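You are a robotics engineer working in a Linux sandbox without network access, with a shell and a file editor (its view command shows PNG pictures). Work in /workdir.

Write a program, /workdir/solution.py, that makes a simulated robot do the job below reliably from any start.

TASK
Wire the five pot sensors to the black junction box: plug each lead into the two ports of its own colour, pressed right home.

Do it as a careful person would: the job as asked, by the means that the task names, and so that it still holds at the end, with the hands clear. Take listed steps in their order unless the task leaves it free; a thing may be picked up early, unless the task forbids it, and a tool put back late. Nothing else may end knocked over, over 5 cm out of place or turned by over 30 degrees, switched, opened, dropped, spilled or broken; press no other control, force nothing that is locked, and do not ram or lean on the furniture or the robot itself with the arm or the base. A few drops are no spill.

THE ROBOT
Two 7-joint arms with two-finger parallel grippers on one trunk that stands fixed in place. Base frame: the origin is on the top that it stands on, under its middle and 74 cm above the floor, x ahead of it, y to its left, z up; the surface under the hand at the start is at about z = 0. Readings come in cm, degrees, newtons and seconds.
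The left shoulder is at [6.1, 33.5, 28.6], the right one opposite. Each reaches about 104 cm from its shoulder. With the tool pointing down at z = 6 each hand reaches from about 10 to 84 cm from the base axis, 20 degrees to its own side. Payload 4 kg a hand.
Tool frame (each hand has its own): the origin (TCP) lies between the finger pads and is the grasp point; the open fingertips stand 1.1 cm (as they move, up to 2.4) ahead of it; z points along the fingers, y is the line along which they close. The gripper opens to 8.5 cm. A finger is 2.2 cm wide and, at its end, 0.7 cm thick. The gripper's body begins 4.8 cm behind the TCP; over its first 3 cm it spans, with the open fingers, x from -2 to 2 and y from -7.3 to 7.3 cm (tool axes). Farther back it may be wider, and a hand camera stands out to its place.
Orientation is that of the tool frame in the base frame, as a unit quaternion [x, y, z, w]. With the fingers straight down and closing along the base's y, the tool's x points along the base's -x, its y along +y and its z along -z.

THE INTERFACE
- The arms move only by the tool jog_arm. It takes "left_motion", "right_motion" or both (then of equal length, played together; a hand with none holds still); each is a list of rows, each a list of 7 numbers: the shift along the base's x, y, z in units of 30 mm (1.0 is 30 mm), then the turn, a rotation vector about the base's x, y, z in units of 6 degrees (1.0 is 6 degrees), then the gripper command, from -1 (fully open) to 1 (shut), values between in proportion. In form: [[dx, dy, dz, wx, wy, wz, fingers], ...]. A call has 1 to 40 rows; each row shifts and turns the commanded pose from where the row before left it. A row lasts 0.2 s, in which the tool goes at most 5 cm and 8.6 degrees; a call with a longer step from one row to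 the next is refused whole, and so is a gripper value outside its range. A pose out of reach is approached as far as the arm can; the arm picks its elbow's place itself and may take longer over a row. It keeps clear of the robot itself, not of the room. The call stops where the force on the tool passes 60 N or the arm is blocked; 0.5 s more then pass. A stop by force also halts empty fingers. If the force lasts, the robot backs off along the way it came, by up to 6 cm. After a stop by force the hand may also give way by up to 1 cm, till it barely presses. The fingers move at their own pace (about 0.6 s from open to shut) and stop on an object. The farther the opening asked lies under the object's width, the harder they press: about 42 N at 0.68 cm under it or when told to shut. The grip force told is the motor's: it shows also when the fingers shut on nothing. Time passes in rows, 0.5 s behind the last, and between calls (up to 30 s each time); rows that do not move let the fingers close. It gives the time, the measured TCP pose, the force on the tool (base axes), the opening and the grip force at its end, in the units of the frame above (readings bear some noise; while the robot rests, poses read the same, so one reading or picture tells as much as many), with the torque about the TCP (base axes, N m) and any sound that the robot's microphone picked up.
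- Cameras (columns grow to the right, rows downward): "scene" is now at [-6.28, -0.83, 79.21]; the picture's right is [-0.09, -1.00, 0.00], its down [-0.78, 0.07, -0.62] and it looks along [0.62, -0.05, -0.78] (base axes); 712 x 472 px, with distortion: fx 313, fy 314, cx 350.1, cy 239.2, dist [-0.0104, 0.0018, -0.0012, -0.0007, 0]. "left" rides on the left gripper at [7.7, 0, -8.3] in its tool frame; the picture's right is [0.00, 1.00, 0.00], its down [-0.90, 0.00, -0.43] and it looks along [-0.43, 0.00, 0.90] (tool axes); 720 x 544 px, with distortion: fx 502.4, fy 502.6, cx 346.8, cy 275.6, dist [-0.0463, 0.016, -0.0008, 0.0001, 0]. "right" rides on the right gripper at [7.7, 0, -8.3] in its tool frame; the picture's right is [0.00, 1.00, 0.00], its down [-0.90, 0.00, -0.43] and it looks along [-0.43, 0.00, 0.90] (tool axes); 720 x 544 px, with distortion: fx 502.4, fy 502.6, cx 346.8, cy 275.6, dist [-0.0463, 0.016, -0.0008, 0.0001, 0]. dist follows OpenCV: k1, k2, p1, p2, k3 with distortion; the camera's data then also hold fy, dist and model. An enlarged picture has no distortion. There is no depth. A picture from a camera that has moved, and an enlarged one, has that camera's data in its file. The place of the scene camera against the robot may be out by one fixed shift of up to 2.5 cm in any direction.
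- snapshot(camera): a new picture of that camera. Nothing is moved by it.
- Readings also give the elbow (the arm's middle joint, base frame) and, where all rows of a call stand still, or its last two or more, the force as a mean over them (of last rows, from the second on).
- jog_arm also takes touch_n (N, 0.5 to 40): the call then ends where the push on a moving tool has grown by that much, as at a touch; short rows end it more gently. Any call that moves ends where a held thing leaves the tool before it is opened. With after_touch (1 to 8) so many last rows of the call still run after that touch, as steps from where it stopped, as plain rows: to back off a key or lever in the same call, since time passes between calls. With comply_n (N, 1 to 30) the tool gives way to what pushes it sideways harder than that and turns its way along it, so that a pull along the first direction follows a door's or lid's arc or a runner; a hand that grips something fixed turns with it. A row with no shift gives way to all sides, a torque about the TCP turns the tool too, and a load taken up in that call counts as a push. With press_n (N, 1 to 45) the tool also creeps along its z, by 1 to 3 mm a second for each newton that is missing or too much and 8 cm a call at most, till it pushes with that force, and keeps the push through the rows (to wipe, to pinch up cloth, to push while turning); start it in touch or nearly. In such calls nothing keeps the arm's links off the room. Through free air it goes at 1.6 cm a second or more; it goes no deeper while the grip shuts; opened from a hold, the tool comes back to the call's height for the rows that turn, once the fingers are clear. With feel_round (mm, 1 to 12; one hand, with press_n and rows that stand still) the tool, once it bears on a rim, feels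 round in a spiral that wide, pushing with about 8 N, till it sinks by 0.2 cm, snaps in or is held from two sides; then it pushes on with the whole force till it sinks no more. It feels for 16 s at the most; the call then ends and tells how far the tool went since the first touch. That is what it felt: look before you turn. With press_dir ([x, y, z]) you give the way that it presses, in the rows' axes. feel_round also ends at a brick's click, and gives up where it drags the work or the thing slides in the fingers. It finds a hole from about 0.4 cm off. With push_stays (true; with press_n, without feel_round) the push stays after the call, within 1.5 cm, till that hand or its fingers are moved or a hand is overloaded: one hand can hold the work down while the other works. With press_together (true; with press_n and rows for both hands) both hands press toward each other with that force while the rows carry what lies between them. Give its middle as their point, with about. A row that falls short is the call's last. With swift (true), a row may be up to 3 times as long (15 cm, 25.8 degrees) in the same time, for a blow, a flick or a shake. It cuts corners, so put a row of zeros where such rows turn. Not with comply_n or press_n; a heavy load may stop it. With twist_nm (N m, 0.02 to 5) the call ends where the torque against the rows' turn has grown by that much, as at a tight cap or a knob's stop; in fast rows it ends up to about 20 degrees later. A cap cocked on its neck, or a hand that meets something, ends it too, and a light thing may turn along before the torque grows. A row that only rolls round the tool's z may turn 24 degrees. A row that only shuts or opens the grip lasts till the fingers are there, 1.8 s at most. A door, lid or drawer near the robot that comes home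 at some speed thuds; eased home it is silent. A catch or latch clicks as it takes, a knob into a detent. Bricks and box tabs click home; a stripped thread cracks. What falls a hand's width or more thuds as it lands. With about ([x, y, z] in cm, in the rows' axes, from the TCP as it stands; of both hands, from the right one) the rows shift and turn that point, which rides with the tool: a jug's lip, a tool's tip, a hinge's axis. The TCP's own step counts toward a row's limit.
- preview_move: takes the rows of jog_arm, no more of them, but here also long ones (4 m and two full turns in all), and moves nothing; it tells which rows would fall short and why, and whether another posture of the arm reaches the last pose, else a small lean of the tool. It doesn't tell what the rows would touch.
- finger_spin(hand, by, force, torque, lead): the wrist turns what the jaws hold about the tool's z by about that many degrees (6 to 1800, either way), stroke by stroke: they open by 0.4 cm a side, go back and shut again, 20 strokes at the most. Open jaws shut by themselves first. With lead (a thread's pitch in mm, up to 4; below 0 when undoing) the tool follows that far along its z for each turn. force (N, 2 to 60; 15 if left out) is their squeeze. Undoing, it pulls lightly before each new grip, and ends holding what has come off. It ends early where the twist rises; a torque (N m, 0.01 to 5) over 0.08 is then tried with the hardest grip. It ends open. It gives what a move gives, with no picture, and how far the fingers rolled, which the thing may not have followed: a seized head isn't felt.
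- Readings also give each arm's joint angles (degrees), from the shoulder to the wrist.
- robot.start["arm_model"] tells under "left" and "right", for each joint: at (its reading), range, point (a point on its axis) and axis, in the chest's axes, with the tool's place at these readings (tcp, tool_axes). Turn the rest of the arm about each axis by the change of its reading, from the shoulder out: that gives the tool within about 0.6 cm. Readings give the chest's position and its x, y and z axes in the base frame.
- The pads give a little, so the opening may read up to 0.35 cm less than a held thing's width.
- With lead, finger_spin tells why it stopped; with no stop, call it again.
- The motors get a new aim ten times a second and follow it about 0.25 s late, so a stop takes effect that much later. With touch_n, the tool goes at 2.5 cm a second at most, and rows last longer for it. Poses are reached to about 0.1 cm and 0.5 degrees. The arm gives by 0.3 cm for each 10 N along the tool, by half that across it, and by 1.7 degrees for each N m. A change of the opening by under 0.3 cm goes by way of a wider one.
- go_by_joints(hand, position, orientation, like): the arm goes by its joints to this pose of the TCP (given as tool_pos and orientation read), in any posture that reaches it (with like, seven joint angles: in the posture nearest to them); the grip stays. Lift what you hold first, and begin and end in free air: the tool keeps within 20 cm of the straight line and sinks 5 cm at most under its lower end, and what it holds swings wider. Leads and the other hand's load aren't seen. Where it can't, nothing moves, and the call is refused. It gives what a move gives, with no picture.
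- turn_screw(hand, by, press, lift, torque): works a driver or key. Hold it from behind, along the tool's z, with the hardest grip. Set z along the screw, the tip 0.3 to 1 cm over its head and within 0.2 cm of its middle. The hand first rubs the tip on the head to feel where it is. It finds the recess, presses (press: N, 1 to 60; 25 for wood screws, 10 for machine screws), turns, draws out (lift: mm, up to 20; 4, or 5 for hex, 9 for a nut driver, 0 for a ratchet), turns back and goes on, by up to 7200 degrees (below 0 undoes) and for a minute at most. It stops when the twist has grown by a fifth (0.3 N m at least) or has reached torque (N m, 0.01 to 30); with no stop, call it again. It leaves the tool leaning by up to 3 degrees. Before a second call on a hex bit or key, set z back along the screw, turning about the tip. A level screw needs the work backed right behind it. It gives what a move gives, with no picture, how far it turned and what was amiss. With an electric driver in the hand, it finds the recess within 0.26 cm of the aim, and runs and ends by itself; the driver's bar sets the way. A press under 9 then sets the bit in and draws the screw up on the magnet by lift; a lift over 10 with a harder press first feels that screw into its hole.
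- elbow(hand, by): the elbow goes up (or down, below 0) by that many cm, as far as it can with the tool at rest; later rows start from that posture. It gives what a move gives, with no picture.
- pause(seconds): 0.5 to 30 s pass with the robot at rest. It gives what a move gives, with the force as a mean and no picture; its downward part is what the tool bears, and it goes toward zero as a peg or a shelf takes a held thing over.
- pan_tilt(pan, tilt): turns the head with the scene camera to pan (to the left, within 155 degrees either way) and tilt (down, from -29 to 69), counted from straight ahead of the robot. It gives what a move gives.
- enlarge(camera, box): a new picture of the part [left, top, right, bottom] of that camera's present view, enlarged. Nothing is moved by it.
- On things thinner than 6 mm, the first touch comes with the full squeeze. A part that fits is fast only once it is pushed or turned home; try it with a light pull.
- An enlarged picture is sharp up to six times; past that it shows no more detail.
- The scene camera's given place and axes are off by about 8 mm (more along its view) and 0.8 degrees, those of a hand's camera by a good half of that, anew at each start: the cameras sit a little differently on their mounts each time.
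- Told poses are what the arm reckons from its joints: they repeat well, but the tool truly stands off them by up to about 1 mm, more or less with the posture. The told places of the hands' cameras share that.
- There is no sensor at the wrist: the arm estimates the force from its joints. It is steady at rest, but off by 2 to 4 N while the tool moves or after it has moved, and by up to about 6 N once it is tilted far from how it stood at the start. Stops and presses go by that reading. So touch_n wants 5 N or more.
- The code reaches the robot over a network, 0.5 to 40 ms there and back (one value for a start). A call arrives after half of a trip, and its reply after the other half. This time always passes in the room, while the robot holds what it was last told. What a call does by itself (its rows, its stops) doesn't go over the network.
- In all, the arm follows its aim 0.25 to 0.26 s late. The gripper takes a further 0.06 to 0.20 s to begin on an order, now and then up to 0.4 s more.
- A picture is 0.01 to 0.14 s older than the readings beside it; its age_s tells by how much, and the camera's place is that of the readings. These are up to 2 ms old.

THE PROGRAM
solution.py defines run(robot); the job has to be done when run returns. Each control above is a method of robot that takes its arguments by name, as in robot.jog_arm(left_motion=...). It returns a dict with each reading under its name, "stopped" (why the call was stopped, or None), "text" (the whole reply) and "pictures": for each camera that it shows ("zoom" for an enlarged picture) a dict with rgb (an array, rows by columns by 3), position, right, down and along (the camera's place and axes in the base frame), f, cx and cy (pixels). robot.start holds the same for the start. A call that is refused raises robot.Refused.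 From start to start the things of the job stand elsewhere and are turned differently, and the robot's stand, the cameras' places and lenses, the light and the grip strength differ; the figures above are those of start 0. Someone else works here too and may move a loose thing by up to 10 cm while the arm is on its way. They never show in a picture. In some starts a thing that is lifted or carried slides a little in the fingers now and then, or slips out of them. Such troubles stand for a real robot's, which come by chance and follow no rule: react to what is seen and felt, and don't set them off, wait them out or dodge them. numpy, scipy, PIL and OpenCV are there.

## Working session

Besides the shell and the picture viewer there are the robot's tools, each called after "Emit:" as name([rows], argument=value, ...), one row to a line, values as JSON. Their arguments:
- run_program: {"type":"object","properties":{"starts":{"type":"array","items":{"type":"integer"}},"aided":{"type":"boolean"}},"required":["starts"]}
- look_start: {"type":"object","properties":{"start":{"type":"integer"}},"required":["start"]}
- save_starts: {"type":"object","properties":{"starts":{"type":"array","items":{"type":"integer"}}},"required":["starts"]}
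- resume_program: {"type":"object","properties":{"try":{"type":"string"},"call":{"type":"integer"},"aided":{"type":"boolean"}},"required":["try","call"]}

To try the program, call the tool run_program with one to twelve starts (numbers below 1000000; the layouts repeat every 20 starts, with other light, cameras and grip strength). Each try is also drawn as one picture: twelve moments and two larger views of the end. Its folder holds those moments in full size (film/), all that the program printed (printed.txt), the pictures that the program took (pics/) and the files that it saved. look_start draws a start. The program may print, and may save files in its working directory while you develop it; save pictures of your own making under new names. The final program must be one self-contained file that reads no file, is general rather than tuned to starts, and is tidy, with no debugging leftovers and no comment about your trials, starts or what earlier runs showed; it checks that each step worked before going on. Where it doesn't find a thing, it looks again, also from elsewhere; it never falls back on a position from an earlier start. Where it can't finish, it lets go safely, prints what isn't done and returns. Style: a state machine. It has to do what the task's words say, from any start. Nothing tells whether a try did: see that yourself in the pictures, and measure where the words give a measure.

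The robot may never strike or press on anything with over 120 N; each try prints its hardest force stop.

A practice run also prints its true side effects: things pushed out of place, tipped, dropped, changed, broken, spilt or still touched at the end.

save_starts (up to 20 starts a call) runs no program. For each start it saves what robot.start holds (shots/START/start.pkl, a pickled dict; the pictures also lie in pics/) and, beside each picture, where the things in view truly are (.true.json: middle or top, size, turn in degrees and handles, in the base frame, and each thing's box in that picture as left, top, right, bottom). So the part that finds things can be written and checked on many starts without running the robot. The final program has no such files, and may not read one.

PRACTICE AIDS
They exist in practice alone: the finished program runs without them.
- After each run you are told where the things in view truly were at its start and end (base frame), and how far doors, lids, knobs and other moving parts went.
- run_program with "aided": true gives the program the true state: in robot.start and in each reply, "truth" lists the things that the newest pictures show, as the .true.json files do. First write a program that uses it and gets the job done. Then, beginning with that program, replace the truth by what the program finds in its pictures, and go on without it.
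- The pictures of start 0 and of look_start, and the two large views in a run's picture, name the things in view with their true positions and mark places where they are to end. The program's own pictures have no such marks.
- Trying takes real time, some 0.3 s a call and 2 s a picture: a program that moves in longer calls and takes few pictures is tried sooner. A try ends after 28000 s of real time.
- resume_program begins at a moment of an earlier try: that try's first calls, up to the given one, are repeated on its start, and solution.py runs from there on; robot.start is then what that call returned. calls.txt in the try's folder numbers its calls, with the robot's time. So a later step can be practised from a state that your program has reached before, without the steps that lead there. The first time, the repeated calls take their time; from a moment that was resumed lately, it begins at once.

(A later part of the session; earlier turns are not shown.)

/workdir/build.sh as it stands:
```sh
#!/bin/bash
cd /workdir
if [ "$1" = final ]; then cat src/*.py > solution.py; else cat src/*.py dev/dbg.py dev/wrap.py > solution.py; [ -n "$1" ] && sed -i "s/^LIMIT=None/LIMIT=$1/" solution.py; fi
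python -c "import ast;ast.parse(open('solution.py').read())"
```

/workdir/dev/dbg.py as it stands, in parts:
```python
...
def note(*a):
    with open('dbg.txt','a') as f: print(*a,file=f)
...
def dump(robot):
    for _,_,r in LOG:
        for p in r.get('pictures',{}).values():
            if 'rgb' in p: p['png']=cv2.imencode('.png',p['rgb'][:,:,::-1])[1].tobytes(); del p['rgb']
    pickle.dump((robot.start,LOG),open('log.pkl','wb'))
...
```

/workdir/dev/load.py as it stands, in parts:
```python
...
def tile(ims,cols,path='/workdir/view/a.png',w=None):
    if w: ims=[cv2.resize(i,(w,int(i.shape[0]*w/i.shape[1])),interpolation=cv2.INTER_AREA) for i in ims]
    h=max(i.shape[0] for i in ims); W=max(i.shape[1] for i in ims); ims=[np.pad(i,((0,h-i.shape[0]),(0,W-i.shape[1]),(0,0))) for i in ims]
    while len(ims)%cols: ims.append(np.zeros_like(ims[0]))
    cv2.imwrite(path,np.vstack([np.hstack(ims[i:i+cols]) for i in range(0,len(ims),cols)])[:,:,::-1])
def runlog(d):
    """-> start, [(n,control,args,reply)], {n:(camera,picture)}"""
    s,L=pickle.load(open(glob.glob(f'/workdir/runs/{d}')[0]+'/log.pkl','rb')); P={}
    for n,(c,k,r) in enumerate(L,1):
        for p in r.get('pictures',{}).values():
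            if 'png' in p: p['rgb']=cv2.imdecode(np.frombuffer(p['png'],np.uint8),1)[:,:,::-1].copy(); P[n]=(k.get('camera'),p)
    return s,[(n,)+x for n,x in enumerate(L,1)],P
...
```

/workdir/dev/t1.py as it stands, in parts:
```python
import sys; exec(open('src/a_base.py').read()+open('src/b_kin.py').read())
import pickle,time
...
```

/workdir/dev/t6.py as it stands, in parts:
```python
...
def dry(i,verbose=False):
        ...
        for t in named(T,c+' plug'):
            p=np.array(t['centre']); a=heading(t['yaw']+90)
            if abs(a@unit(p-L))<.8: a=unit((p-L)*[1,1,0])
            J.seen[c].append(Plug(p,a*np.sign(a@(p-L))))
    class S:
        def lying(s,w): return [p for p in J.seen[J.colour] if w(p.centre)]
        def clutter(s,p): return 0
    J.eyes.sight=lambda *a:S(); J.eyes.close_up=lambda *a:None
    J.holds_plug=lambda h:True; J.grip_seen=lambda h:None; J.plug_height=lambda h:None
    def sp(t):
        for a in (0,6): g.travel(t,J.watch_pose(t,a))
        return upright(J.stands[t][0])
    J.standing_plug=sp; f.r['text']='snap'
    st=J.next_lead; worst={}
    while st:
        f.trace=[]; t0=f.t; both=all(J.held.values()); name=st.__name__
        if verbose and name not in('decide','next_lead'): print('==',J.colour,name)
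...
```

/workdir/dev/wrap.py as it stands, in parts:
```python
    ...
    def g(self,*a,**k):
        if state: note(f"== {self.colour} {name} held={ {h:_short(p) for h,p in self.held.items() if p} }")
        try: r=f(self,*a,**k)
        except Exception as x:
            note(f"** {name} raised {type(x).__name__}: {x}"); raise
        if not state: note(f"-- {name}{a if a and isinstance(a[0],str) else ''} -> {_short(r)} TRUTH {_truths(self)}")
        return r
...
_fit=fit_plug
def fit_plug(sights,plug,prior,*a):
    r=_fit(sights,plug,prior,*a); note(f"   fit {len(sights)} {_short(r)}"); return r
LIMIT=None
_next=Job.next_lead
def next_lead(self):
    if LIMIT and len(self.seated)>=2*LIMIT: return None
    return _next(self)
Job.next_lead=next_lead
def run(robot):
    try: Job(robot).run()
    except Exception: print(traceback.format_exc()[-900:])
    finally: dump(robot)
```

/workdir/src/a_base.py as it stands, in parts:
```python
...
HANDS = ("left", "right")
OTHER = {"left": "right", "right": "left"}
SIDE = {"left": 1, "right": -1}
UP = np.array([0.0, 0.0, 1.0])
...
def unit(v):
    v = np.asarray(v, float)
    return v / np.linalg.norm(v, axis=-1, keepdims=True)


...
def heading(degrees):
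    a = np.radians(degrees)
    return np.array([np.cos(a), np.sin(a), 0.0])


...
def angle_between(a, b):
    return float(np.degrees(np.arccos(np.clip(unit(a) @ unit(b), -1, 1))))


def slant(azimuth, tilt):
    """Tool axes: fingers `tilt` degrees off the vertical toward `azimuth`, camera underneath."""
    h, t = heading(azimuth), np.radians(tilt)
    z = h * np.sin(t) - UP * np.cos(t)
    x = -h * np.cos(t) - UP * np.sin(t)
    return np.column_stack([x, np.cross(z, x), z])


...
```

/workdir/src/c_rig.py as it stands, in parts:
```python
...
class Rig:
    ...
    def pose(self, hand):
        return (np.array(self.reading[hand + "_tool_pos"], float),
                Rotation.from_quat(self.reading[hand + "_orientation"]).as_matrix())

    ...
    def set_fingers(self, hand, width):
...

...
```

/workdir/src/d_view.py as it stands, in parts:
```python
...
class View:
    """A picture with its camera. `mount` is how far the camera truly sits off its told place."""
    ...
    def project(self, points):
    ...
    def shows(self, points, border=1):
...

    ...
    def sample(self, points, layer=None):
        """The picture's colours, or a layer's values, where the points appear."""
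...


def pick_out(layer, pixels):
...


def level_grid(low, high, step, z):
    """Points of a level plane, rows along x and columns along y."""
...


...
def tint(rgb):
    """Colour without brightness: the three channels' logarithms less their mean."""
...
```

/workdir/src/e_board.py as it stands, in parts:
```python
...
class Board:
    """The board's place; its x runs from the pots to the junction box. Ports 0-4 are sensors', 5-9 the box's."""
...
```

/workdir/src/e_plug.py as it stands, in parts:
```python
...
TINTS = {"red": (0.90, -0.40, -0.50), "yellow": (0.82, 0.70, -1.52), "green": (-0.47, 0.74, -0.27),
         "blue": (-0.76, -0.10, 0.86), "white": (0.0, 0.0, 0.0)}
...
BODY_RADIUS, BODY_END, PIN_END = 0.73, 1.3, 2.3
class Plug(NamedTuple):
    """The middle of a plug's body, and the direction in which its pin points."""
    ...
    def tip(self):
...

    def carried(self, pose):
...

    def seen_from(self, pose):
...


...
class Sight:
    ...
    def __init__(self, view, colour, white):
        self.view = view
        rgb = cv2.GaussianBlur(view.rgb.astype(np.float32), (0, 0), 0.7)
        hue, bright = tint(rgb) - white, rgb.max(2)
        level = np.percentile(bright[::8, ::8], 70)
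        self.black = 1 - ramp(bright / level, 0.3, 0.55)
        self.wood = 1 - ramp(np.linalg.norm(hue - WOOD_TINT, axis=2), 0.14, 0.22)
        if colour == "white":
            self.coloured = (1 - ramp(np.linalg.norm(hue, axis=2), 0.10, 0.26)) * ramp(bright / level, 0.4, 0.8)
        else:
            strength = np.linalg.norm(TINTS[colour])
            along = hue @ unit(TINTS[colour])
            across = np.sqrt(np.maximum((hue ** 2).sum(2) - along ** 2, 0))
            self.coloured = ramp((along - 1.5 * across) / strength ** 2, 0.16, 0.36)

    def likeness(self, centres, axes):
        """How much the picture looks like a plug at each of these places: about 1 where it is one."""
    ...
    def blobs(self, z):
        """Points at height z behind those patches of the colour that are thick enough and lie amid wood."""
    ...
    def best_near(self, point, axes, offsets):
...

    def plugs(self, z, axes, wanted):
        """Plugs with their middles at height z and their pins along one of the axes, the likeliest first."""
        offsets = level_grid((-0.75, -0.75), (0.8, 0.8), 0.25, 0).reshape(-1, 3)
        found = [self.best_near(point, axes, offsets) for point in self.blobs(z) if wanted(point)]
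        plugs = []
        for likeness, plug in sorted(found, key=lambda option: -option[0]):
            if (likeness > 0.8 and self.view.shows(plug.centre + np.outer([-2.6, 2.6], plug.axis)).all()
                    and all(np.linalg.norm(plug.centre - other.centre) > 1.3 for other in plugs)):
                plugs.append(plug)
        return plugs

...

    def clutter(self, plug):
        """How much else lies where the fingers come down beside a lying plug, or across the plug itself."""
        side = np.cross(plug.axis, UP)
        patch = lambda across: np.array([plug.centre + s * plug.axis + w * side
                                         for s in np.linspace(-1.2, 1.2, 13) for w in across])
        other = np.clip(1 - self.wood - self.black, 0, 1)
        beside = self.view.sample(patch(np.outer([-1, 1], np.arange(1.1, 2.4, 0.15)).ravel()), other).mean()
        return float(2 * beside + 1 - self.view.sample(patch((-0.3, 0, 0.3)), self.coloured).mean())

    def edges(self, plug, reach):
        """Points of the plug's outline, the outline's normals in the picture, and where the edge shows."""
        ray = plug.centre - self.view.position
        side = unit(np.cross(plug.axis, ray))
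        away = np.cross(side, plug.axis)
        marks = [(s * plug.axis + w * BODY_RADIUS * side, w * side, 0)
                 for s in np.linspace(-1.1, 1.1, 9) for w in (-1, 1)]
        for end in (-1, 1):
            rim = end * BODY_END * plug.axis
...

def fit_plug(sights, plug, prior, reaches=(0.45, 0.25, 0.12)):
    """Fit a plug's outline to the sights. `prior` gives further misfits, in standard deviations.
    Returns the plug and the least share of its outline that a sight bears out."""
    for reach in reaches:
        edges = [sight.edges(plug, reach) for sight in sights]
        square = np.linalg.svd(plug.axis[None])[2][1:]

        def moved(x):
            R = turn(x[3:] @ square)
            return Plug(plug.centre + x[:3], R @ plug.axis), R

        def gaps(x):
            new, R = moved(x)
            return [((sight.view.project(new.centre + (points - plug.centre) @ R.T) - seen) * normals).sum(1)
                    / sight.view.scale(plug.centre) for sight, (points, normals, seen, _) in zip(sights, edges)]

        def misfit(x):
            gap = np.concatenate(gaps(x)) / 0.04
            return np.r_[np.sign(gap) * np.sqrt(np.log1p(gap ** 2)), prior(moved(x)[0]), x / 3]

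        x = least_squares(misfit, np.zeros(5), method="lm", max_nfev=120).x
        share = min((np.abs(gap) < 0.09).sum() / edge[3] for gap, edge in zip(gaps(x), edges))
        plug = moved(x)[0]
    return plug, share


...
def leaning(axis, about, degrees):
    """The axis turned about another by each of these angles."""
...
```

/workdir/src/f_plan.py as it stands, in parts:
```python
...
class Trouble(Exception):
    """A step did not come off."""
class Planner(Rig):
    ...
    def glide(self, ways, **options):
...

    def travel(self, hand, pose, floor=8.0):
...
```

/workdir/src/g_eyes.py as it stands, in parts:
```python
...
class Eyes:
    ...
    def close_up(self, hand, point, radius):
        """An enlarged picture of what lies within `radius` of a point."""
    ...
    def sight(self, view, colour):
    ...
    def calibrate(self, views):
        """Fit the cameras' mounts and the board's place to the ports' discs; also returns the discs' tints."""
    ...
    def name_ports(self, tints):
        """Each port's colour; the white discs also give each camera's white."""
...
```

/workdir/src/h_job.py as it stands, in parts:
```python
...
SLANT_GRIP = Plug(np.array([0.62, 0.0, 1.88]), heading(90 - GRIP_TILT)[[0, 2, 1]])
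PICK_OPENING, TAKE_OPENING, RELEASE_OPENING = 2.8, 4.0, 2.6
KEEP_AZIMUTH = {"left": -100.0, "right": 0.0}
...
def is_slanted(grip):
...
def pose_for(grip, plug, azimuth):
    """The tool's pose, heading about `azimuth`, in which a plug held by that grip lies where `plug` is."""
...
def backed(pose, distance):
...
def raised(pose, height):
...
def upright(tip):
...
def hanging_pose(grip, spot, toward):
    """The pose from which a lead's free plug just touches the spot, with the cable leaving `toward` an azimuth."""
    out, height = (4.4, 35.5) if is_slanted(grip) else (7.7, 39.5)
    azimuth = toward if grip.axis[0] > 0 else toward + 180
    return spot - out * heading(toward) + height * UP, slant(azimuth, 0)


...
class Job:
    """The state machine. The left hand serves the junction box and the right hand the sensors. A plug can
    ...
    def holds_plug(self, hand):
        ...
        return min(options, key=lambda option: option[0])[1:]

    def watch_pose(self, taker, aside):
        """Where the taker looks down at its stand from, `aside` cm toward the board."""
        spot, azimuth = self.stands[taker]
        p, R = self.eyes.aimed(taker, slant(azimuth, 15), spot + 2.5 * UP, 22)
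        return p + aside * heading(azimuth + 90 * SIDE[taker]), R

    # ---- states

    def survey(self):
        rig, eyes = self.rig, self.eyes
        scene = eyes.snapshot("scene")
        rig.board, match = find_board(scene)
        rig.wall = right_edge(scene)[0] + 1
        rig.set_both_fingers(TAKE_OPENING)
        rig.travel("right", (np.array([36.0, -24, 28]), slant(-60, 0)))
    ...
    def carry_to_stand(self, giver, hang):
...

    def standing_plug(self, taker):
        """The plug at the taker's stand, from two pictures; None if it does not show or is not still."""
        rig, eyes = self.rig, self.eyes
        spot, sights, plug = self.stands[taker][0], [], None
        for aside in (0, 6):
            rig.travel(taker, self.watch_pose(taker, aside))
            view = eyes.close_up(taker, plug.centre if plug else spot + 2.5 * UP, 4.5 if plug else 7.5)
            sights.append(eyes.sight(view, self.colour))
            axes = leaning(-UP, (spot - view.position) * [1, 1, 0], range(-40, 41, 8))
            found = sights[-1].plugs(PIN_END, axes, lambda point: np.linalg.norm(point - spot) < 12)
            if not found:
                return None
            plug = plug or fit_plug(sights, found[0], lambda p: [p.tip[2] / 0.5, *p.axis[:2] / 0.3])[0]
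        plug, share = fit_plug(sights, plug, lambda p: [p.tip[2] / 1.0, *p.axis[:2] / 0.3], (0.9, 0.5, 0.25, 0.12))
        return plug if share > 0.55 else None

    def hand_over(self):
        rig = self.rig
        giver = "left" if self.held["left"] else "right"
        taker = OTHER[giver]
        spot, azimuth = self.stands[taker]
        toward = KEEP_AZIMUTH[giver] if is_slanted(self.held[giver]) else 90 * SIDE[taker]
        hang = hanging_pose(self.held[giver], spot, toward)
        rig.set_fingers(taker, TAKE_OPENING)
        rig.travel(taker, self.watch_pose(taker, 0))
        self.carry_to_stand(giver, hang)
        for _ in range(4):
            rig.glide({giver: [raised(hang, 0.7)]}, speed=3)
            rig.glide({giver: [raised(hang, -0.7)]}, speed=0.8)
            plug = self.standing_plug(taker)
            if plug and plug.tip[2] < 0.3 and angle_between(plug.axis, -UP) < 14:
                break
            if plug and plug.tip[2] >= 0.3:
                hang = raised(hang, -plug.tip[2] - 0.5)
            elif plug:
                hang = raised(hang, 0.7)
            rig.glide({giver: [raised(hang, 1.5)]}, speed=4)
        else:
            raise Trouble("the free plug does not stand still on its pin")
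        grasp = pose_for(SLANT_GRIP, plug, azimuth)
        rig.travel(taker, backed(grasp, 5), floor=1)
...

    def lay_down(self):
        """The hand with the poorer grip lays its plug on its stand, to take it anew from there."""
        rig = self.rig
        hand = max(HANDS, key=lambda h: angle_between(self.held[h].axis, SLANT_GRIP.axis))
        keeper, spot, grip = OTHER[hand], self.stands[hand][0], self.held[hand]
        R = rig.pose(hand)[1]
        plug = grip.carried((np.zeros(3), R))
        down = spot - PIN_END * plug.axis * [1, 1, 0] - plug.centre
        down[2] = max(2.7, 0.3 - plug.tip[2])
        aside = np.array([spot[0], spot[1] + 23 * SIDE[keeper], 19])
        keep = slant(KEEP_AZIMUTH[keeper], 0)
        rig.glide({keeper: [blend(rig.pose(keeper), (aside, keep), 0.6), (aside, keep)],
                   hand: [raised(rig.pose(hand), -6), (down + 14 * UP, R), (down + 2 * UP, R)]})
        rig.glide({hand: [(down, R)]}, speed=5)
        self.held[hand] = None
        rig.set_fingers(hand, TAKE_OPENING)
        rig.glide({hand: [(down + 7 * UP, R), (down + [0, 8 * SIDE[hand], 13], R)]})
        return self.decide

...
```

View /workdir/view/a.png

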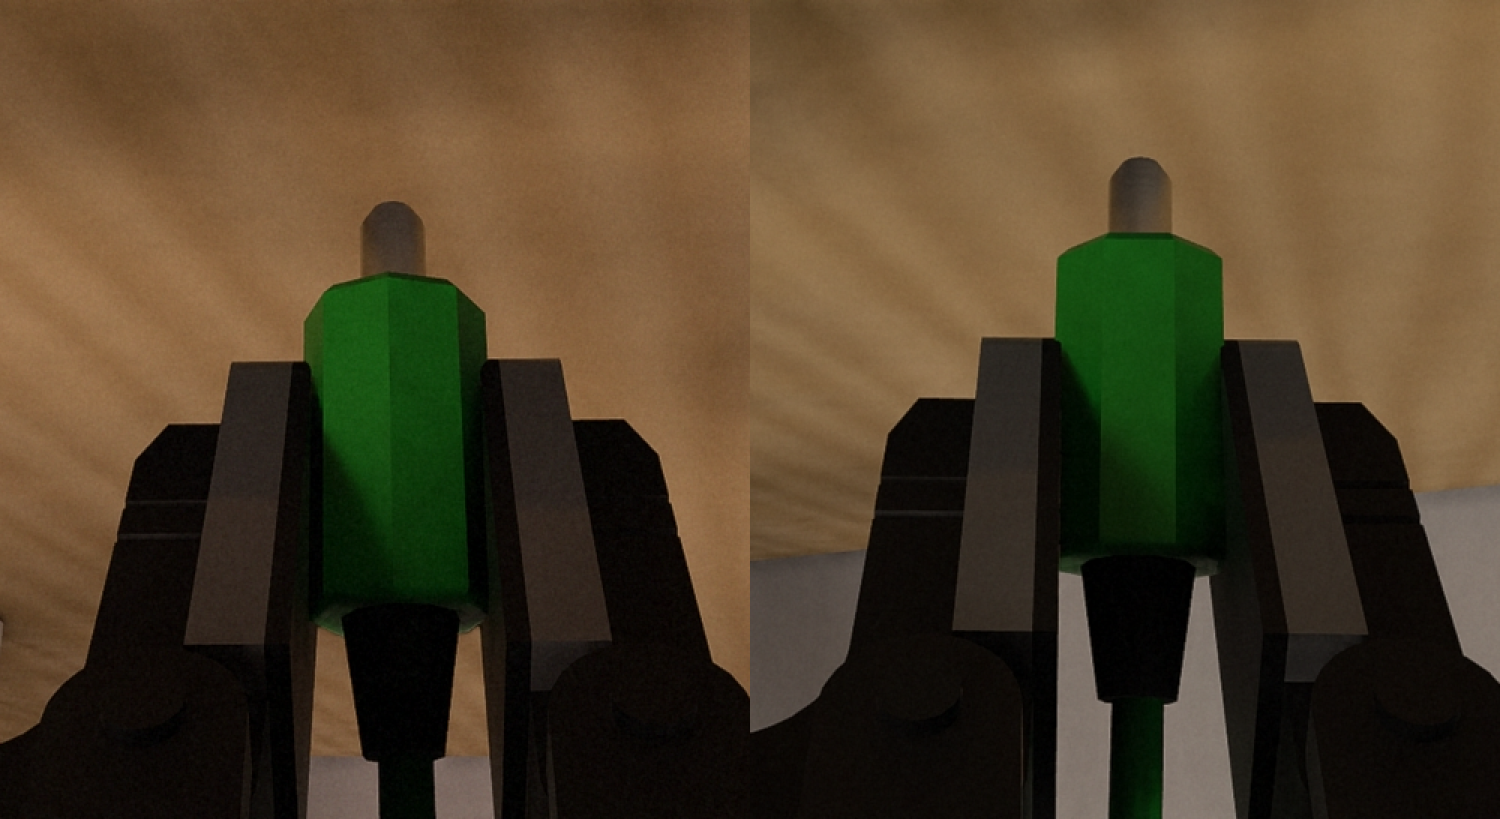

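```bash
cd /workdir && python - <<'E'
s=open('src/e_plug.py').read()
a=s.index('    def edges(self, plug, reach):'); b=s.index('def fit_plug')
s=s[:a]+'''    def edges(self, plug, reach, jaws):
        """Points of the plug's outline, the outline's normals in the picture, and where the edge shows."""
        points, outward, on_boot = outline(plug, self.view.position, jaws)
        pixels = self.view.project(points)
        normals = unit(self.view.project(points + 0.05 * outward) - pixels)
        scale = self.view.scale(plug.centre)
        steps = np.linspace(-1, 1, 61) * (reach + 0.12) * scale
        where = pixels[:, None] + steps[:, None] * normals[:, None]
        profile = np.where(on_boot[:, None], pick_out(self.black, where), pick_out(self.coloured, where))
        width = max(int(round(0.12 * scale / (steps[1] - steps[0]))), 2)
        fall = ndimage.correlate1d(profile, np.r_[np.ones(width), 0, -np.ones(width)] / width, mode="nearest")
        peak = (fall * (1 - 0.3 * np.abs(steps / steps[-1]))).argmax(1)
        clear = (fall[np.arange(len(peak)), peak] > 0.3) & self.view.shows(points)
        fine = steps[peak, None] + np.linspace(-1, 1, 17) * max(0.07 * scale, 3)
        change = (np.diff(pick_out(self.rgb, pixels[:, None] + fine[..., None] * normals[:, None]), axis=1) ** 2).sum(2)
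        along = ((fine[:, 1:] + fine[:, :-1]) / 2 * change).sum(1) / (change.sum(1) + 1e-9)
        return points[clear], normals[clear], (pixels + along[:, None] * normals)[clear], len(points)


def outline(plug, eye, jaws):
    """Points on a plug's outline as seen from `eye`, their outward directions, and which lie on the boot.
    The body is taken as round, except between jaws (pose, opening), which set its eight sides and shade them."""
    ray = plug.centre - eye
    side = unit(np.cross(plug.axis, ray))
    angles, radii, stations = np.arange(24) * 15.0, np.full(24, BODY_RADIUS), np.linspace(-1.1, 1.1, 9)
    spoke = side
    if jaws:
        (tcp, axes), opening = jaws
        spoke = unit(np.cross(np.cross(plug.axis, axes[:, 1]), plug.axis))
        radii = 0.7 / np.cos(np.radians(angles % 45 - 22.5))
        angles = angles + (22.5 if opening < 1.44 else 0)
        stations = [s for s in np.linspace(0.3, 1.15, 12) if (plug.centre + s * plug.axis - tcp) @ axes[:, 2] > 2.3]
    section = leaning(spoke, plug.axis, angles) * radii[:, None]
    spread = section @ side / ((ray + section) @ unit(np.cross(side, plug.axis)) * np.sign(ray @ np.cross(side, plug.axis)))
    marks = [(s * plug.axis + section[(w * spread).argmax()], w * side, 0) for s in stations for w in (-1, 1)]
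    for rim in (BODY_END * plug.axis, -BODY_END * plug.axis):
        faces_camera = (ray + rim) @ rim < 0
        for point, tangent in zip(section, np.roll(section, 1, 0) - np.roll(section, -1, 0)):
            if (point @ ray > 0) == faces_camera and 0.47 * faces_camera <= abs(point @ side) < 0.65:
                normal = np.cross(tangent, ray)
                marks.append((rim + 0.95 * point, unit(normal * np.sign(normal @ rim)), 0))
    marks += [(s * plug.axis + w * (0.645 + 0.15 * s) * side, w * side, 1)
              for s in (-1.75, -1.9, -2.05, -2.2) for w in (-1, 1)]
    offsets, outward, on_boot = map(np.array, zip(*marks))
    return plug.centre + offsets, outward, on_boot


'''+s[b:]
s=s.replace('def fit_plug(sights, plug, prior, reaches=(0.45, 0.25, 0.12)):','def fit_plug(sights, plug, prior, reaches=(0.45, 0.25, 0.12), jaws=None):')
s=s.replace('sight.edges(plug, reach) for','sight.edges(plug, reach, jaws) for')
s=s.replace('''        rgb = cv2.GaussianBlur(view.rgb.astype(np.float32), (0, 0), 0.7)
        hue, bright = tint(rgb) - white, rgb.max(2)''','''        self.rgb = cv2.GaussianBlur(view.rgb.astype(np.float32), (0, 0), 0.7)
        hue, bright = tint(self.rgb) - white, self.rgb.max(2)''')
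s=s.replace('''    spread = section @ side / ((ray + section) @ unit(np.cross(side, plug.axis)) * np.sign(ray @ np.cross(side, plug.axis)))
''','''    spread = section @ side / np.abs((ray + section) @ np.cross(side, plug.axis))
''')
open('src/e_plug.py','w').write(s)
s=open('dev/wrap.py').read()
s=s.replace('''def fit_plug(sights,plug,prior,*a):
    r=_fit(sights,plug,prior,*a)''','''def fit_plug(sights,plug,prior,*a,**k):
    r=_fit(sights,plug,prior,*a,**k)''')
s=s.replace('''    try: Job(robot).run()''','''    J=Job(robot)
    try: J.run()''').replace('''    finally: dump(robot)''','''    finally:
        dump(robot); b=J.rig.board
        pickle.dump(dict(mounts=J.eyes.mounts,white=J.eyes.white,board=b and (*b.origin[:2],b.yaw),wall=J.rig.wall,names=J.names,stands=J.stands),open('cal.pkl','wb'))''')
open('dev/wrap.py','w').write(s)
E
cat >> dev/load.py <<'E'
import os
def replay(d):
    """Job with calibration of that run; at(n) sets readings to those after call n and returns its view"""
    s,L,P=runlog(d)
    class R: start=s; Refused=KeyError
    J=Job(R); f=glob.glob(f'/workdir/runs/{d}')[0]+'/cal.pkl'
    if not os.path.exists(f):
        V=[View(P[n][1],P[n][0],np.zeros(6)) for n in sorted(P) if P[n][0]!='scene' and L[n-1][1]=='snapshot']
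        V=[v for v in V if v.camera=='left'][:3]+[v for v in V if v.camera=='right'][:3]
        b,t=J.eyes.calibrate(V); names=J.eyes.name_ports(t)
        pickle.dump(dict(mounts=J.eyes.mounts,white=J.eyes.white,board=(*b.origin[:2],b.yaw),wall=-70,names=names,stands={}),open(f,'wb'))
    c=pickle.load(open(f,'rb')); J.eyes.mounts=c['mounts']; J.eyes.white=c['white']; J.rig.board=Board(*c['board']); J.rig.wall=c['wall']; J.names=c['names']; J.stands=c['stands']
    def at(n):
        J.rig.reading=[r for m,_,_,r in L[:n] if 'left_tool_pos' in r][-1]
        if n in P: return View(P[n][1],P[n][0],J.eyes.mounts[P[n][0]])
    return J,L,at
def true_plugs(L,n,col): return [t for t in L[n-1][3].get('truth',[]) if t['name']==col+' plug']
def draw(view,plug,jaws=None,im=None,c=(255,0,255)):
    im=np.ascontiguousarray(view.rgb.copy()) if im is None else im
    for p in view.project(np.vstack([outline(plug,view.position,jaws)[0],plug.tip])): cv2.circle(im,tuple(int(round(v*8)) for v in p),10,c,-1,cv2.LINE_AA,3)
    return im
E
cd dev; cat > t8.py <<'E'
from load import *
ims=[]
for d in ('012_start61','012_start64','012_start65','012_start69'):
    J,L,at=replay(d); v=at(45); h='left'; pose=J.rig.pose(h); S=J.eyes.sight(v,'green')
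    T=min(true_plugs(L,45,'green'),key=lambda t:t['centre'][2]); tc=pose[1].T@(T['centre']-pose[0])
    plug=SLANT_GRIP.carried(pose); closing=pose[1][:,1]; across=np.cross(closing,plug.axis)
    lk,start=S.best_near(plug.centre,plug.axis[None],np.outer(np.arange(-12,13)/10,plug.axis))
    def prior(p):
        off=p.centre-plug.centre
        return [off@closing/.1,p.axis@closing/.03,off@across/1,p.axis@across/.15]
    jaws=(pose,J.rig.width(h)); p,sh=fit_plug([S],start,prior,(.3,.15,.1),jaws)
    print(d,jaws[1],'lk %.2f sh %.2f'%(lk,sh),p.seen_from(pose),'truth',tc,'tilt',T['tilt'],round(angle_between(p.axis,-UP)))
    ims.append(draw(v,p,jaws)[:,160:560])
tile(ims,4)
E
python t8.py
```

```text
012_start61 1.48 lk 1.06 sh 0.78 Plug(centre=array([0.04, 0.03, 2.22]), axis=array([0.52, 0.02, 0.86])) truth [ 0.52 -0.07  1.52] tilt 5 8
012_start64 1.4 lk 1.10 sh 0.93 Plug(centre=array([ 0.68, -0.03,  1.66]), axis=array([0.6 , 0.01, 0.8 ])) truth [ 0.61 -0.07  1.88] tilt 8 8
012_start65 1.4 lk 0.98 sh 0.96 Plug(centre=array([ 0.68, -0.17,  1.51]), axis=array([ 0.59, -0.01,  0.8 ])) truth [ 0.68 -0.05  1.78] tilt 9 10
012_start69 1.48 lk 0.90 sh 0.82 Plug(centre=array([0.01, 0.05, 3.02]), axis=array([ 0.51, -0.01,  0.86])) truth [0.68 0.02 2.  ] tilt 9 14
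```

View /workdir/view/a.png

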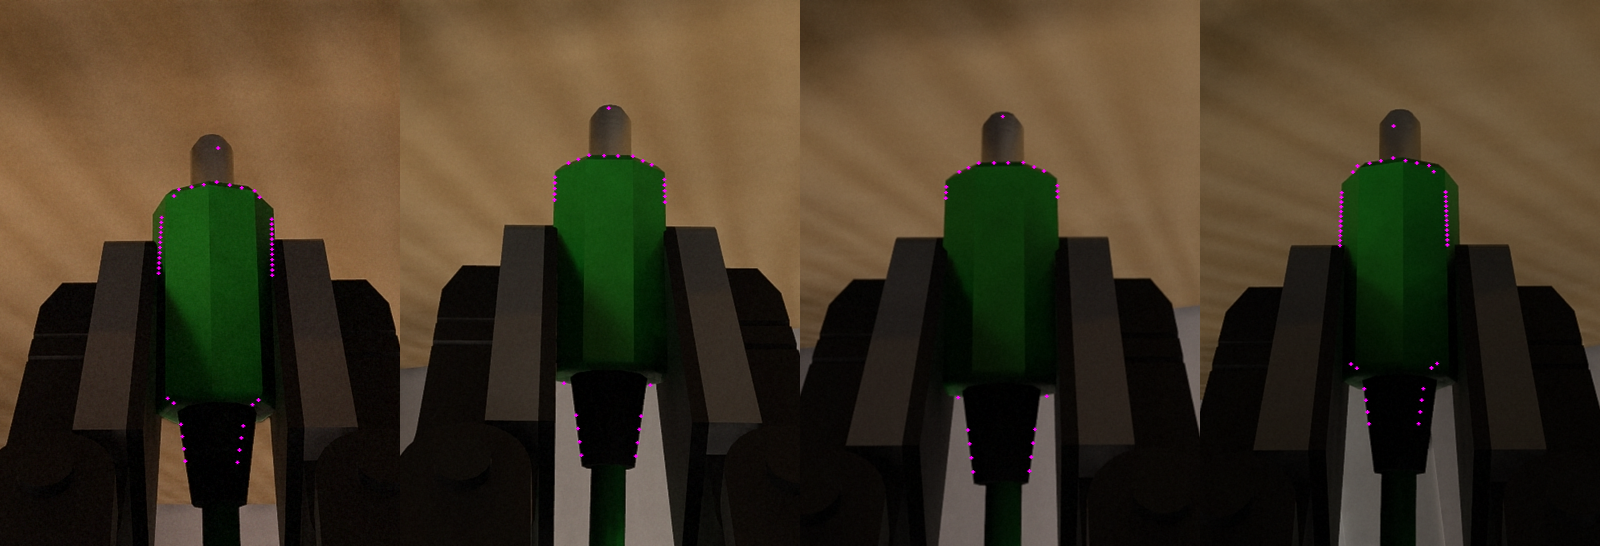

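```bash
cd /workdir && python - <<'E'
s=open('src/e_plug.py').read()
a=s.index('def outline(plug, eye, jaws):'); b=s.index('def fit_plug')
s=s[:a]+'''def outline(plug, eye):
    """Points on a plug's outline as seen from `eye`, their outward directions, and which lie on the boot."""
    ray = plug.centre - eye
    side = unit(np.cross(plug.axis, ray))
    away = np.cross(side, plug.axis)
    marks = [(s * plug.axis + w * BODY_RADIUS * side, w * side, 0) for s in np.linspace(-1.1, 1.1, 9) for w in (-1, 1)]
    for rim in (BODY_END * plug.axis, -BODY_END * plug.axis):
        faces_camera = (ray + rim) @ rim < 0
        for angle in np.radians((-60, -50, -42, 42, 50, 60) if faces_camera else np.arange(-54, 55, 12)):
            out = np.sin(angle) * side + np.cos(angle) * away * (1 if faces_camera else -1)
            normal = np.cross(np.cross(plug.axis, out), ray)
            marks.append((rim + (BODY_RADIUS - 0.04) * out, unit(normal * np.sign(normal @ rim)), 0))
    marks += [(s * plug.axis + w * (0.645 + 0.15 * s) * side, w * side, 1)
              for s in (-1.75, -1.9, -2.05, -2.2) for w in (-1, 1)]
    offsets, outward, on_boot = map(np.array, zip(*marks))
    return plug.centre + offsets, outward, on_boot


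'''+s[b:]
s=s.replace(', jaws=None','').replace(', jaws','')
s=s.replace('''    def plugs(self, z, axes, wanted):''','''    def plugs(self, z, axes, wanted, least=0.8):''').replace('likeness > 0.8 and self.view','likeness > least and self.view')
s=s.replace('''    def clutter(self, plug):''','''    def standing(self, spot):
        """The likeliest plug that stands on its pin near the spot, or None."""
        axes = unit(level_grid((-0.45, -0.45), (0.5, 0.5), 0.15, -1).reshape(-1, 3))
        for plug in self.plugs(PIN_END, axes, lambda point: np.linalg.norm(point - spot) < 12, 0.65)[:1]:
            return fit_plug([self], plug, lambda p: [p.tip[2] / 0.05, *p.axis[:2] / 0.3])[0]
        return None

    def clutter(self, plug):''')
open('src/e_plug.py','w').write(s)

s=open('src/a_base.py').read()
s=s.rstrip('\n')+'''


def crossing(starts, ends):
    """The point nearest to the lines through these pairs of points."""
    across = [np.eye(3) - np.outer(d, d) for d in unit(np.subtract(ends, starts))]
    return np.linalg.solve(sum(across), sum(a @ start for a, start in zip(across, starts)))
'''
open('src/a_base.py','w').write(s)

s=open('src/h_job.py').read()
a=s.index('    def watch_pose('); b=s.index('    # ---- states')
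s=s[:a]+'''    def watch_pose(self, taker):
        """Where the taker looks at its stand from."""
        spot, azimuth = self.stands[taker]
        return spot - 9 * heading(azimuth) + 13 * UP, slant(azimuth, 30)

'''+s[b:]
a=s.index('    def standing_plug('); b=s.index('    def lay_down(')
s=s[:a]+'''    def standing_plug(self, taker):
        """The plug at the taker's stand, from two pictures; None if it does not show or is not still."""
        rig, eyes = self.rig, self.eyes
        spot, azimuth = self.stands[taker]
        far = eyes.sight(eyes.close_up(taker, spot + PIN_END * UP, 8), self.colour)
        first = far.standing(spot)
        if not first:
            return None
        p, R = backed(pose_for(SLANT_GRIP, upright(first.tip), azimuth), 8)
        rig.glide({taker: [(p + 6 * heading(azimuth + 90 * SIDE[taker]), R)]})
        near = eyes.sight(eyes.close_up(taker, first.centre, 5), self.colour)
        second = near.standing(spot)
        if not second:
            return None
        centre = crossing([far.view.position, near.view.position], [first.centre, second.centre])
        plug, share = fit_plug([far, near], Plug(centre, second.axis), lambda p: p.axis[:2] / 0.3)
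        return plug if share > 0.5 and plug.tip[2] > -0.5 else None

    def hand_over(self):
        rig = self.rig
        giver = "left" if self.held["left"] else "right"
        taker = OTHER[giver]
        spot, azimuth = self.stands[taker]
        toward = KEEP_AZIMUTH[giver] if is_slanted(self.held[giver]) else 90 * SIDE[taker]
        hang = hanging_pose(self.held[giver], spot, toward)
        rig.set_fingers(taker, TAKE_OPENING)
        rig.travel(taker, self.watch_pose(taker))
        self.carry_to_stand(giver, hang)
        for _ in range(4):
            rig.glide({giver: [raised(hang, 0.8)]}, speed=3)
            rig.glide({giver: [raised(hang, -0.8)]}, speed=0.8)
            plug = self.standing_plug(taker)
            if plug and plug.tip[2] < 0.25 and angle_between(plug.axis, -UP) < 22:
                break
            hang = raised(hang, -0.5 if not plug else 0.7 if plug.tip[2] < 0.25 else -plug.tip[2] - 0.8)
            rig.glide({taker: [self.watch_pose(taker)]})
        else:
            raise Trouble("the free plug does not stand still on its pin")
        plug = Plug(plug.centre - plug.tip[2] * UP, plug.axis)
        ahead = heading(azimuth)
        grasp = pose_for(SLANT_GRIP, Plug(plug.centre, unit(plug.axis - 0.35 * (plug.axis @ ahead) * ahead)), azimuth)
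        rig.glide({taker: [backed(grasp, 5)]})
        rig.glide({taker: [grasp]}, speed=6)
        rig.set_fingers(taker, 0)
        if not self.holds_plug(taker):
            raise Trouble("the fingers did not get the standing plug")
        self.held[taker] = plug.seen_from(rig.pose(taker))
        self.held[taker] = self.grip_seen(taker, standing=True) or self.held[taker]
        rig.glide({taker: [raised(grasp, 3)]})
        return self.decide

    def grip_seen(self, hand, standing=False):
        """How the plug sits between the fingers, by the hand's own camera; None if it does not show there.
        One picture tells no distance, so that comes from the table under the pin or from the grip as it was."""
        pose, (centre, axis) = self.rig.pose(hand), self.held[hand]
        plug = Plug(centre * [1, 0, 1], unit(axis * [1, 0, 1])).carried(pose)
        sight = self.eyes.sight(self.eyes.close_up(hand, plug.centre, 3.4), self.colour)
        likeness, start = sight.best_near(plug.centre, plug.axis[None], np.outer(np.arange(-12, 13) / 10, plug.axis))
        closing = pose[1][:, 1]
        across = np.cross(closing, plug.axis)

        def prior(p):
            off = p.centre - plug.centre
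            distance = p.tip[2] if standing else off @ across
            return np.array([off @ closing, p.axis @ closing, p.axis @ across, distance]) / 0.004

        plug, share = fit_plug([sight], start, prior, (0.3, 0.15))
        return plug.seen_from(pose) if likeness > 0.6 and share > 0.3 else None

'''+s[b:]
s=s.replace("(4.4, 35.5) if is_slanted","(4.4, 35.9) if is_slanted")
open('src/h_job.py','w').write(s)
s=open('dev/t6.py').read()
s=s.replace("""        for a in (0,6): g.travel(t,J.watch_pose(t,a))
""","""        spot,az=J.stands[t]; p,R=backed(pose_for(SLANT_GRIP,upright(spot),az),8); g.glide({t:[(p+6*heading(az+90*SIDE[t]),R)]})
""").replace("J.grip_seen=lambda h:None","J.grip_seen=lambda h,**k:None")
open('dev/t6.py','w').write(s)
s=open('dev/load.py').read()
s=s.replace("def draw(view,plug,jaws=None,im=None","def draw(view,plug,im=None").replace(",jaws)[0]",")[0]")
open('dev/load.py','w').write(s)
E
cd dev; cat t5.py | head -40; cat > t8.py <<'E'
from load import *
for d in ('012_start61','012_start64','012_start65','012_start69'):
    J,L,at=replay(d); J.colour='green'
    for n in (38,40,55):
        v=at(n); t=time.time(); p=J.eyes.sight(v,'green').standing(np.array([31,-3,0.]) if n<50 else np.array([31,16,0.]))
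        T=min(true_plugs(L,n,'green'),key=lambda t:t['centre'][2])
        print(d,n,p and (p.centre-T['centre'],round(angle_between(p.axis,-UP))),T['tilt'],'%.1fs'%(time.time()-t))
E
python t8.py
```

```text
from load import *
cal=pickle.load(open('cal.pkl','rb')); E={'over':[],'snap':[],'zoom':[]}; bad=[]; tt=[]
for d,(mounts,b,T) in cal.items():
    s,L,P=runlog(d); B=Board(*b); white={}
    for h,ns in (('left',(4,6,8)),('right',(14,16,18))):
        white[h]=np.median([np.median(tint(View(P[n][1],h,mounts[h]).sample(B.ports[7]+.95*ring(24))),0) for n in ns],0)
    for n,(h,p) in P.items():
        if n in (4,6,8,14,16,18,19): continue
        v=View(p,h,mounts[h]); kind='zoom' if 'dist' not in p else 'over' if n<24 else 'snap'
        for c in TINTS:
            t=time.time(); S=Sight(v,c,white[h]); ps=S.plugs(.7,ring(36),lambda q:B.distance(q)>0 and 10<q[0]<85 and abs(q[1])<85); tt.append(time.time()-t)
            tr=T.get(c+' plug',[]); hit=set()
            for q in ps:
                lk=S.likeness(q.centre[None],q.axis[None])[0]
                f,sh=fit_plug([S],q,lying_flat)
                k=min(range(len(tr)),key=lambda i:np.linalg.norm(f.centre-tr[i]['centre'])); e=f.centre-tr[k]['centre']
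                if sh<.4: continue
                if np.linalg.norm(e)>1: print('FALSE',d,n,c,f.centre,'%.2f %.2f'%(lk,sh)); bad.append(label(p['rgb'].copy(),f'{d[-2:]} {n} {c}')); continue
                hit.add(k); a=wrapped(2*(bearing(f.axis)-tr[k]['yaw']-90))/2
                lead=np.array(T[c+' lead'][0]['centre']); sign=(f.centre-lead)@f.axis
                E[kind].append([e[0],e[1],a if abs(a)<6 else 0,lk,sh,sign])
                if sign<0: print('ANGLE',d,n,c,a,sign,tr[k]['tilt']); bad.append(label(p['rgb'].copy(),f'{d[-2:]} {n} {c}'))
            if kind=='zoom':
                for k,x in enumerate(tr):
                    if k not in hit and v.shows(np.array(x['centre']),110): print('MISS',d,n,c,x['centre']); bad.append(label(p['rgb'].copy(),f'{d[-2:]} {n} {c}'))
            elif kind=='over':
                for k,x in enumerate(tr):
                    u=v.project(np.array(x['centre']))
                    if k not in hit and v.shows(np.array(x['centre']),30) and u[1]<320: print('MISS',d,n,c,x['centre'],u); bad.append(label(p['rgb'].copy(),f'{d[-2:]} {n} {c}'))
for k,e in E.items(): e=np.array(e); print(k,len(e),'mean',e.mean(0),'std',e.std(0),'min',e.min(0),'max',e.max(0))
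print(np.mean(tt),np.max(tt))
if bad: tile(bad[:20],4,w=400)
012_start61 38 (array([-0.01,  0.08, -0.01]), 4) 4 0.1s
012_start61 40 (array([-0.02, -0.05, -0.01]), 3) 5 0.1s
012_start61 55 None 14 0.1s
012_start64 38 (array([-0.04,  0.09, -0.03]), 8) 7 0.1s
012_start64 40 (array([-0.07,  0.08, -0.03]), 9) 7 0.1s
012_start64 55 None 15 0.1s
012_start65 38 (array([-0.12,  0.03,  0.06]), 10) 10 0.1s
012_start65 40 (array([-0.16,  0.01,  0.05]), 11) 10 0.1s
012_start65 55 None 15 0.1s
012_start69 38 (array([ 0.04, -0.15,  0.06]), 10) 10 0.1s
012_start69 40 (array([-0.09, -0.11,  0.07]), 9) 10 0.1s
012_start69 55 (array([4.96, 8.29, 0.08]), 7) 19 0.1s
```

```bash
cd /workdir/dev && cat > t9.py <<'E'
from load import *
ims=[]
for d in ('012_start61','012_start64','012_start65','012_start69'):
    J,L,at=replay(d); J.colour='green'; v=at(55); S=J.eyes.sight(v,'green')
    T=min(true_plugs(L,55,'green'),key=lambda t:t['centre'][2]); c=np.array(T['centre'])
    axes = unit(level_grid((-0.45, -0.45), (0.5, 0.5), 0.15, -1).reshape(-1, 3))
    print(d,J.eyes.white,c,S.blobs(2.3),S.best_near(c,axes,np.zeros((1,3))),v.position)
    ims+= [v.rgb,(np.dstack([S.coloured,S.wood,S.black])*255).astype(np.uint8)]
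tile(ims,4,w=400)
E
python t9.py
```

```text
012_start61 {'left': array([ 0.07, -0.01, -0.06], dtype=float32), 'right': array([ 0.04, -0.  , -0.04], dtype=float32)} [32.2 15.1  2.2] [array([42.49, 20.88,  2.3 ])] (0.8337761759757996, Plug(centre=array([32.2, 15.1,  2.2]), axis=array([ 0.4 ,  0.26, -0.88]))) [21.21  8.19 21.09]
012_start64 {'left': array([ 0.05,  0.01, -0.05], dtype=float32), 'right': array([-0.02, -0.  ,  0.02], dtype=float32)} [28.5 17.   2.2] [] (0.7260028123855591, Plug(centre=array([28.5, 17. ,  2.2]), axis=array([ 0.38,  0.38, -0.84]))) [20.54  8.19 22.25]
012_start65 {'left': array([ 0.03, -0.  , -0.03], dtype=float32), 'right': array([ 0.03, -0.  , -0.03], dtype=float32)} [25.6 17.1  2.2] [] (0.7812087535858154, Plug(centre=array([25.6, 17.1,  2.2]), axis=array([-0., -0., -1.]))) [18.88  8.61 20.39]
012_start69 {'left': array([ 0.02,  0.  , -0.02], dtype=float32), 'right': array([ 0.04,  0.  , -0.04], dtype=float32)} [27.4 17.   2.2] [array([33.39, 26.66,  2.3 ]), array([33.79, 27.6 ,  2.3 ])] (0.8136994242668152, Plug(centre=array([27.4, 17. ,  2.2]), axis=array([ 0.41,  0.14, -0.9 ]))) [20.83  7.68 21.33]
```

View /workdir/view/a.png

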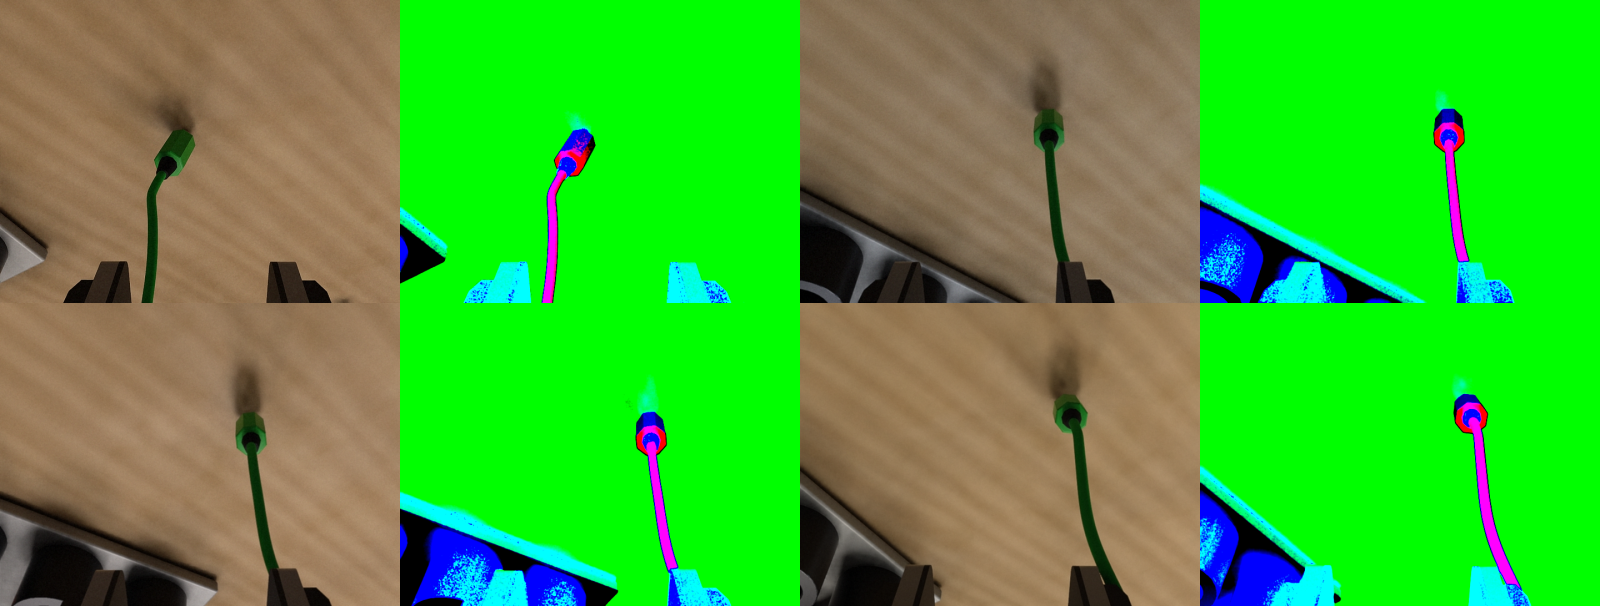

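```bash
cd /workdir/dev && cat > t9.py <<'E'
from load import *
u=unit(TINTS['green']); w=np.cross(u,unit([1,1,1]))
for d,n in (('012_start61',55),('012_start64',55),('012_start69',55),('012_start61',45),('012_start69',45)):
    J,L,at=replay(d); v=at(n); S=J.eyes.sight(v,'green')
    T=min(true_plugs(L,n,'green'),key=lambda t:t['centre'][2]); c=np.array(T['centre'])-UP*.7
    side=unit(np.cross(UP,c-v.position)); P=c+np.outer(np.arange(-.9,.91,.1),side); rgb=v.sample(P,S.rgb); h=tint(rgb)-J.eyes.white[v.camera]
    print(d,n); print(' al',np.round(h@u*100).astype(int)); print(' ac',np.round(h@w*100).astype(int)); print(' br',rgb.max(1).astype(int))
E
python t9.py
```

```text
012_start61 55
 al [-2  0 -1  0 56 76 74 77 75 80 76 85 83 79 80 87 72 72 72]
 ac [31 31 30 28 49 42 50 49 45 39 38 41 39 37 45 43 33 33 40]
 br [141 138 140 139  45  45  48  46  48  53  53  50  51  52  53  54  95  93  92]
012_start64 55
 al [-1 -1  7 36 37 39 57 66 67 69 71 69 65 43 40 41 31  0 -1]
 ac [30 29 30 47 45 48 50 39 43 46 46 44 50 45 45 47 48 31 30]
 br [129 130 101  69  68  66  52  50  49  50  49  50  53  69  71  72  71 120 127]
012_start69 55
 al [  0   0   0   0   7  25  53  99  97  97  94  86  84  83  98  98 101 104  63]
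 ac [28 28 28 28 32 43 40 15  4  6  8  5 10  7  7  9  5  4 38]
 br [158 155 153 152 125  92  75  73  87  64  47  40  36  38  45  57  66  78  81]
012_start61 45
 al [-2 -2 35 68 98 96 97 94 96 89 94 98 98 95 92 78 54 33 -4]
 ac [36 36 47 42 15 22 21 22 21 17 16 23 23 16 17 19 22 13 18]
 br [144 144  70  70  84  85  85  86  85  83  70  71  68  70  68  52  31  17   6]
012_start69 45
 al [  0   0  -1   1  77  78 102  99 100 108 102  99 104 112 104 102  99  79  52]
 ac [36 36 35 36 35 33 14 17 17 19 17 21  9 11  9 11  9 26 33]
 br [105 107 107 101  62  64  68  68  67  63  63  61  51  47  49  46  46  47  57]
```

```bash
cd /workdir && python - <<'E'
s=open('src/e_plug.py').read()
s=s.replace('''            across = np.sqrt(np.maximum((hue ** 2).sum(2) - along ** 2, 0))
''','''            across = np.sqrt(np.maximum((hue ** 2).sum(2) - along ** 2, 0))
            if colour == "green":  # light off the table turns it olive
                across = np.maximum(across - 0.4, 0)
''')
open('src/e_plug.py','w').write(s)
s=open('dev/wrap.py').read()
s=s.replace('''    return _next(self)
''','''    for c in FIRST.get(START,[]):
        if not all((c,h) in self.seated for h in HANDS) and self.troubles.get(c,0)<3: self.colour=c; self.missed=[]; return self.decide
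    return _next(self)
''').replace("LIMIT=None\n","LIMIT=None\nimport os,re\nSTART=int((re.findall(r'start(\\d+)',os.getcwd()) or [-1])[-1]); note(os.getcwd(),START)\nFIRST={}\n")
s=s.replace("FIRST={}","FIRST={81:['white'],84:['white'],85:['blue'],89:['yellow'],97:['red'],96:['green']}")
open('dev/wrap.py','w').write(s)
E
cd dev; python t8.py; python t5.py | tail -8 | cut -c1-260; python t6.py | cut -c1-300 | head -4; cd ..; ./build.sh 1
```

```text
012_start61 38 (array([-0.  ,  0.1 ,  0.02]), 3) 4 0.1s
012_start61 40 (array([-0.02, -0.05, -0.01]), 3) 5 0.1s
012_start61 55 (array([-0.26,  0.02,  0.02]), 14) 14 0.1s
012_start64 38 (array([-0.04,  0.1 , -0.03]), 8) 7 0.1s
012_start64 40 (array([-0.08,  0.11, -0.01]), 8) 7 0.1s
012_start64 55 (array([0.02, 0.02, 0.04]), 14) 15 0.1s
012_start65 38 (array([-0.12,  0.06,  0.07]), 10) 10 0.1s
012_start65 40 (array([-0.16,  0.01,  0.05]), 11) 10 0.1s
012_start65 55 (array([-0.04,  0.03,  0.03]), 14) 15 0.1s
012_start69 38 (array([ 0.05, -0.12,  0.09]), 9) 10 0.2s
012_start69 40 (array([-0.08, -0.11,  0.07]), 9) 10 0.1s
012_start69 55 (array([-0.26,  0.07, -0.01]), 19) 19 0.2s
MISS 010_start40 23 blue [52.5, -48.7, 0.7] [495.56  30.57]
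FALSE 011_start58 12 white [42.04 75.63  0.71] 0.82 0.50
FALSE 011_start58 37 white [42.41 75.56  0.69] 0.86 0.52
over 160 mean [-0.02 -0.01 -1.61  1.08  0.91 10.87] std [0.13 0.16 1.5  0.04 0.1  0.37] min [-0.37 -0.36 -5.16  0.81  0.4   8.74] max [ 0.24  0.4   4.59  1.1   1.   11.83]
snap 185 mean [-0.03 -0.02 -1.46  1.08  0.92 10.91] std [0.11 0.14 1.61 0.04 0.07 0.27] min [-0.38 -0.44 -5.46  0.89  0.45  9.01] max [ 0.23  0.39  5.37  1.1   1.   11.78]
zoom 121 mean [-0.03 -0.03 -1.41  1.09  0.94 10.89] std [0.08 0.1  1.44 0.02 0.04 0.3 ] min [-0.21 -0.43 -5.24  0.99  0.81  8.98] max [ 0.18  0.22  4.03  1.1   1.   11.79]
0.06999998064268204 0.23921680450439453
0 t=404 [([31.0, -3.0], -105), ([31.0, 16.0], 40)] {'red lay_down right trunk': -2.1, 'red hand_over right trunk': -0.2, 'red plug_in right trunk': -5.4, 'white lay_down right trunk': -2.1, 'white hand_over right trunk': -0.2, 'white plug_in right trunk': -8.5, 'yellow pick_up right trunk': -5.6, 'b
1 t=410 [([31.0, -3.0], -105), ([31.0, 16.0], 40)] {'red lay_down right trunk': -2.0, 'red hand_over right trunk': -0.2, 'red plug_in right trunk': -8.3, 'white pick_up right trunk': -3.2, 'white hand_over right trunk': -3.2, 'white lay_down right trunk': -1.6, 'white plug_in right trunk': -9.8, 'ye
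  !!! OUT OF REACH right [32.06 13.72 12.83]
  !!! OUT OF REACH right [32.87 12.66 15.91]
```

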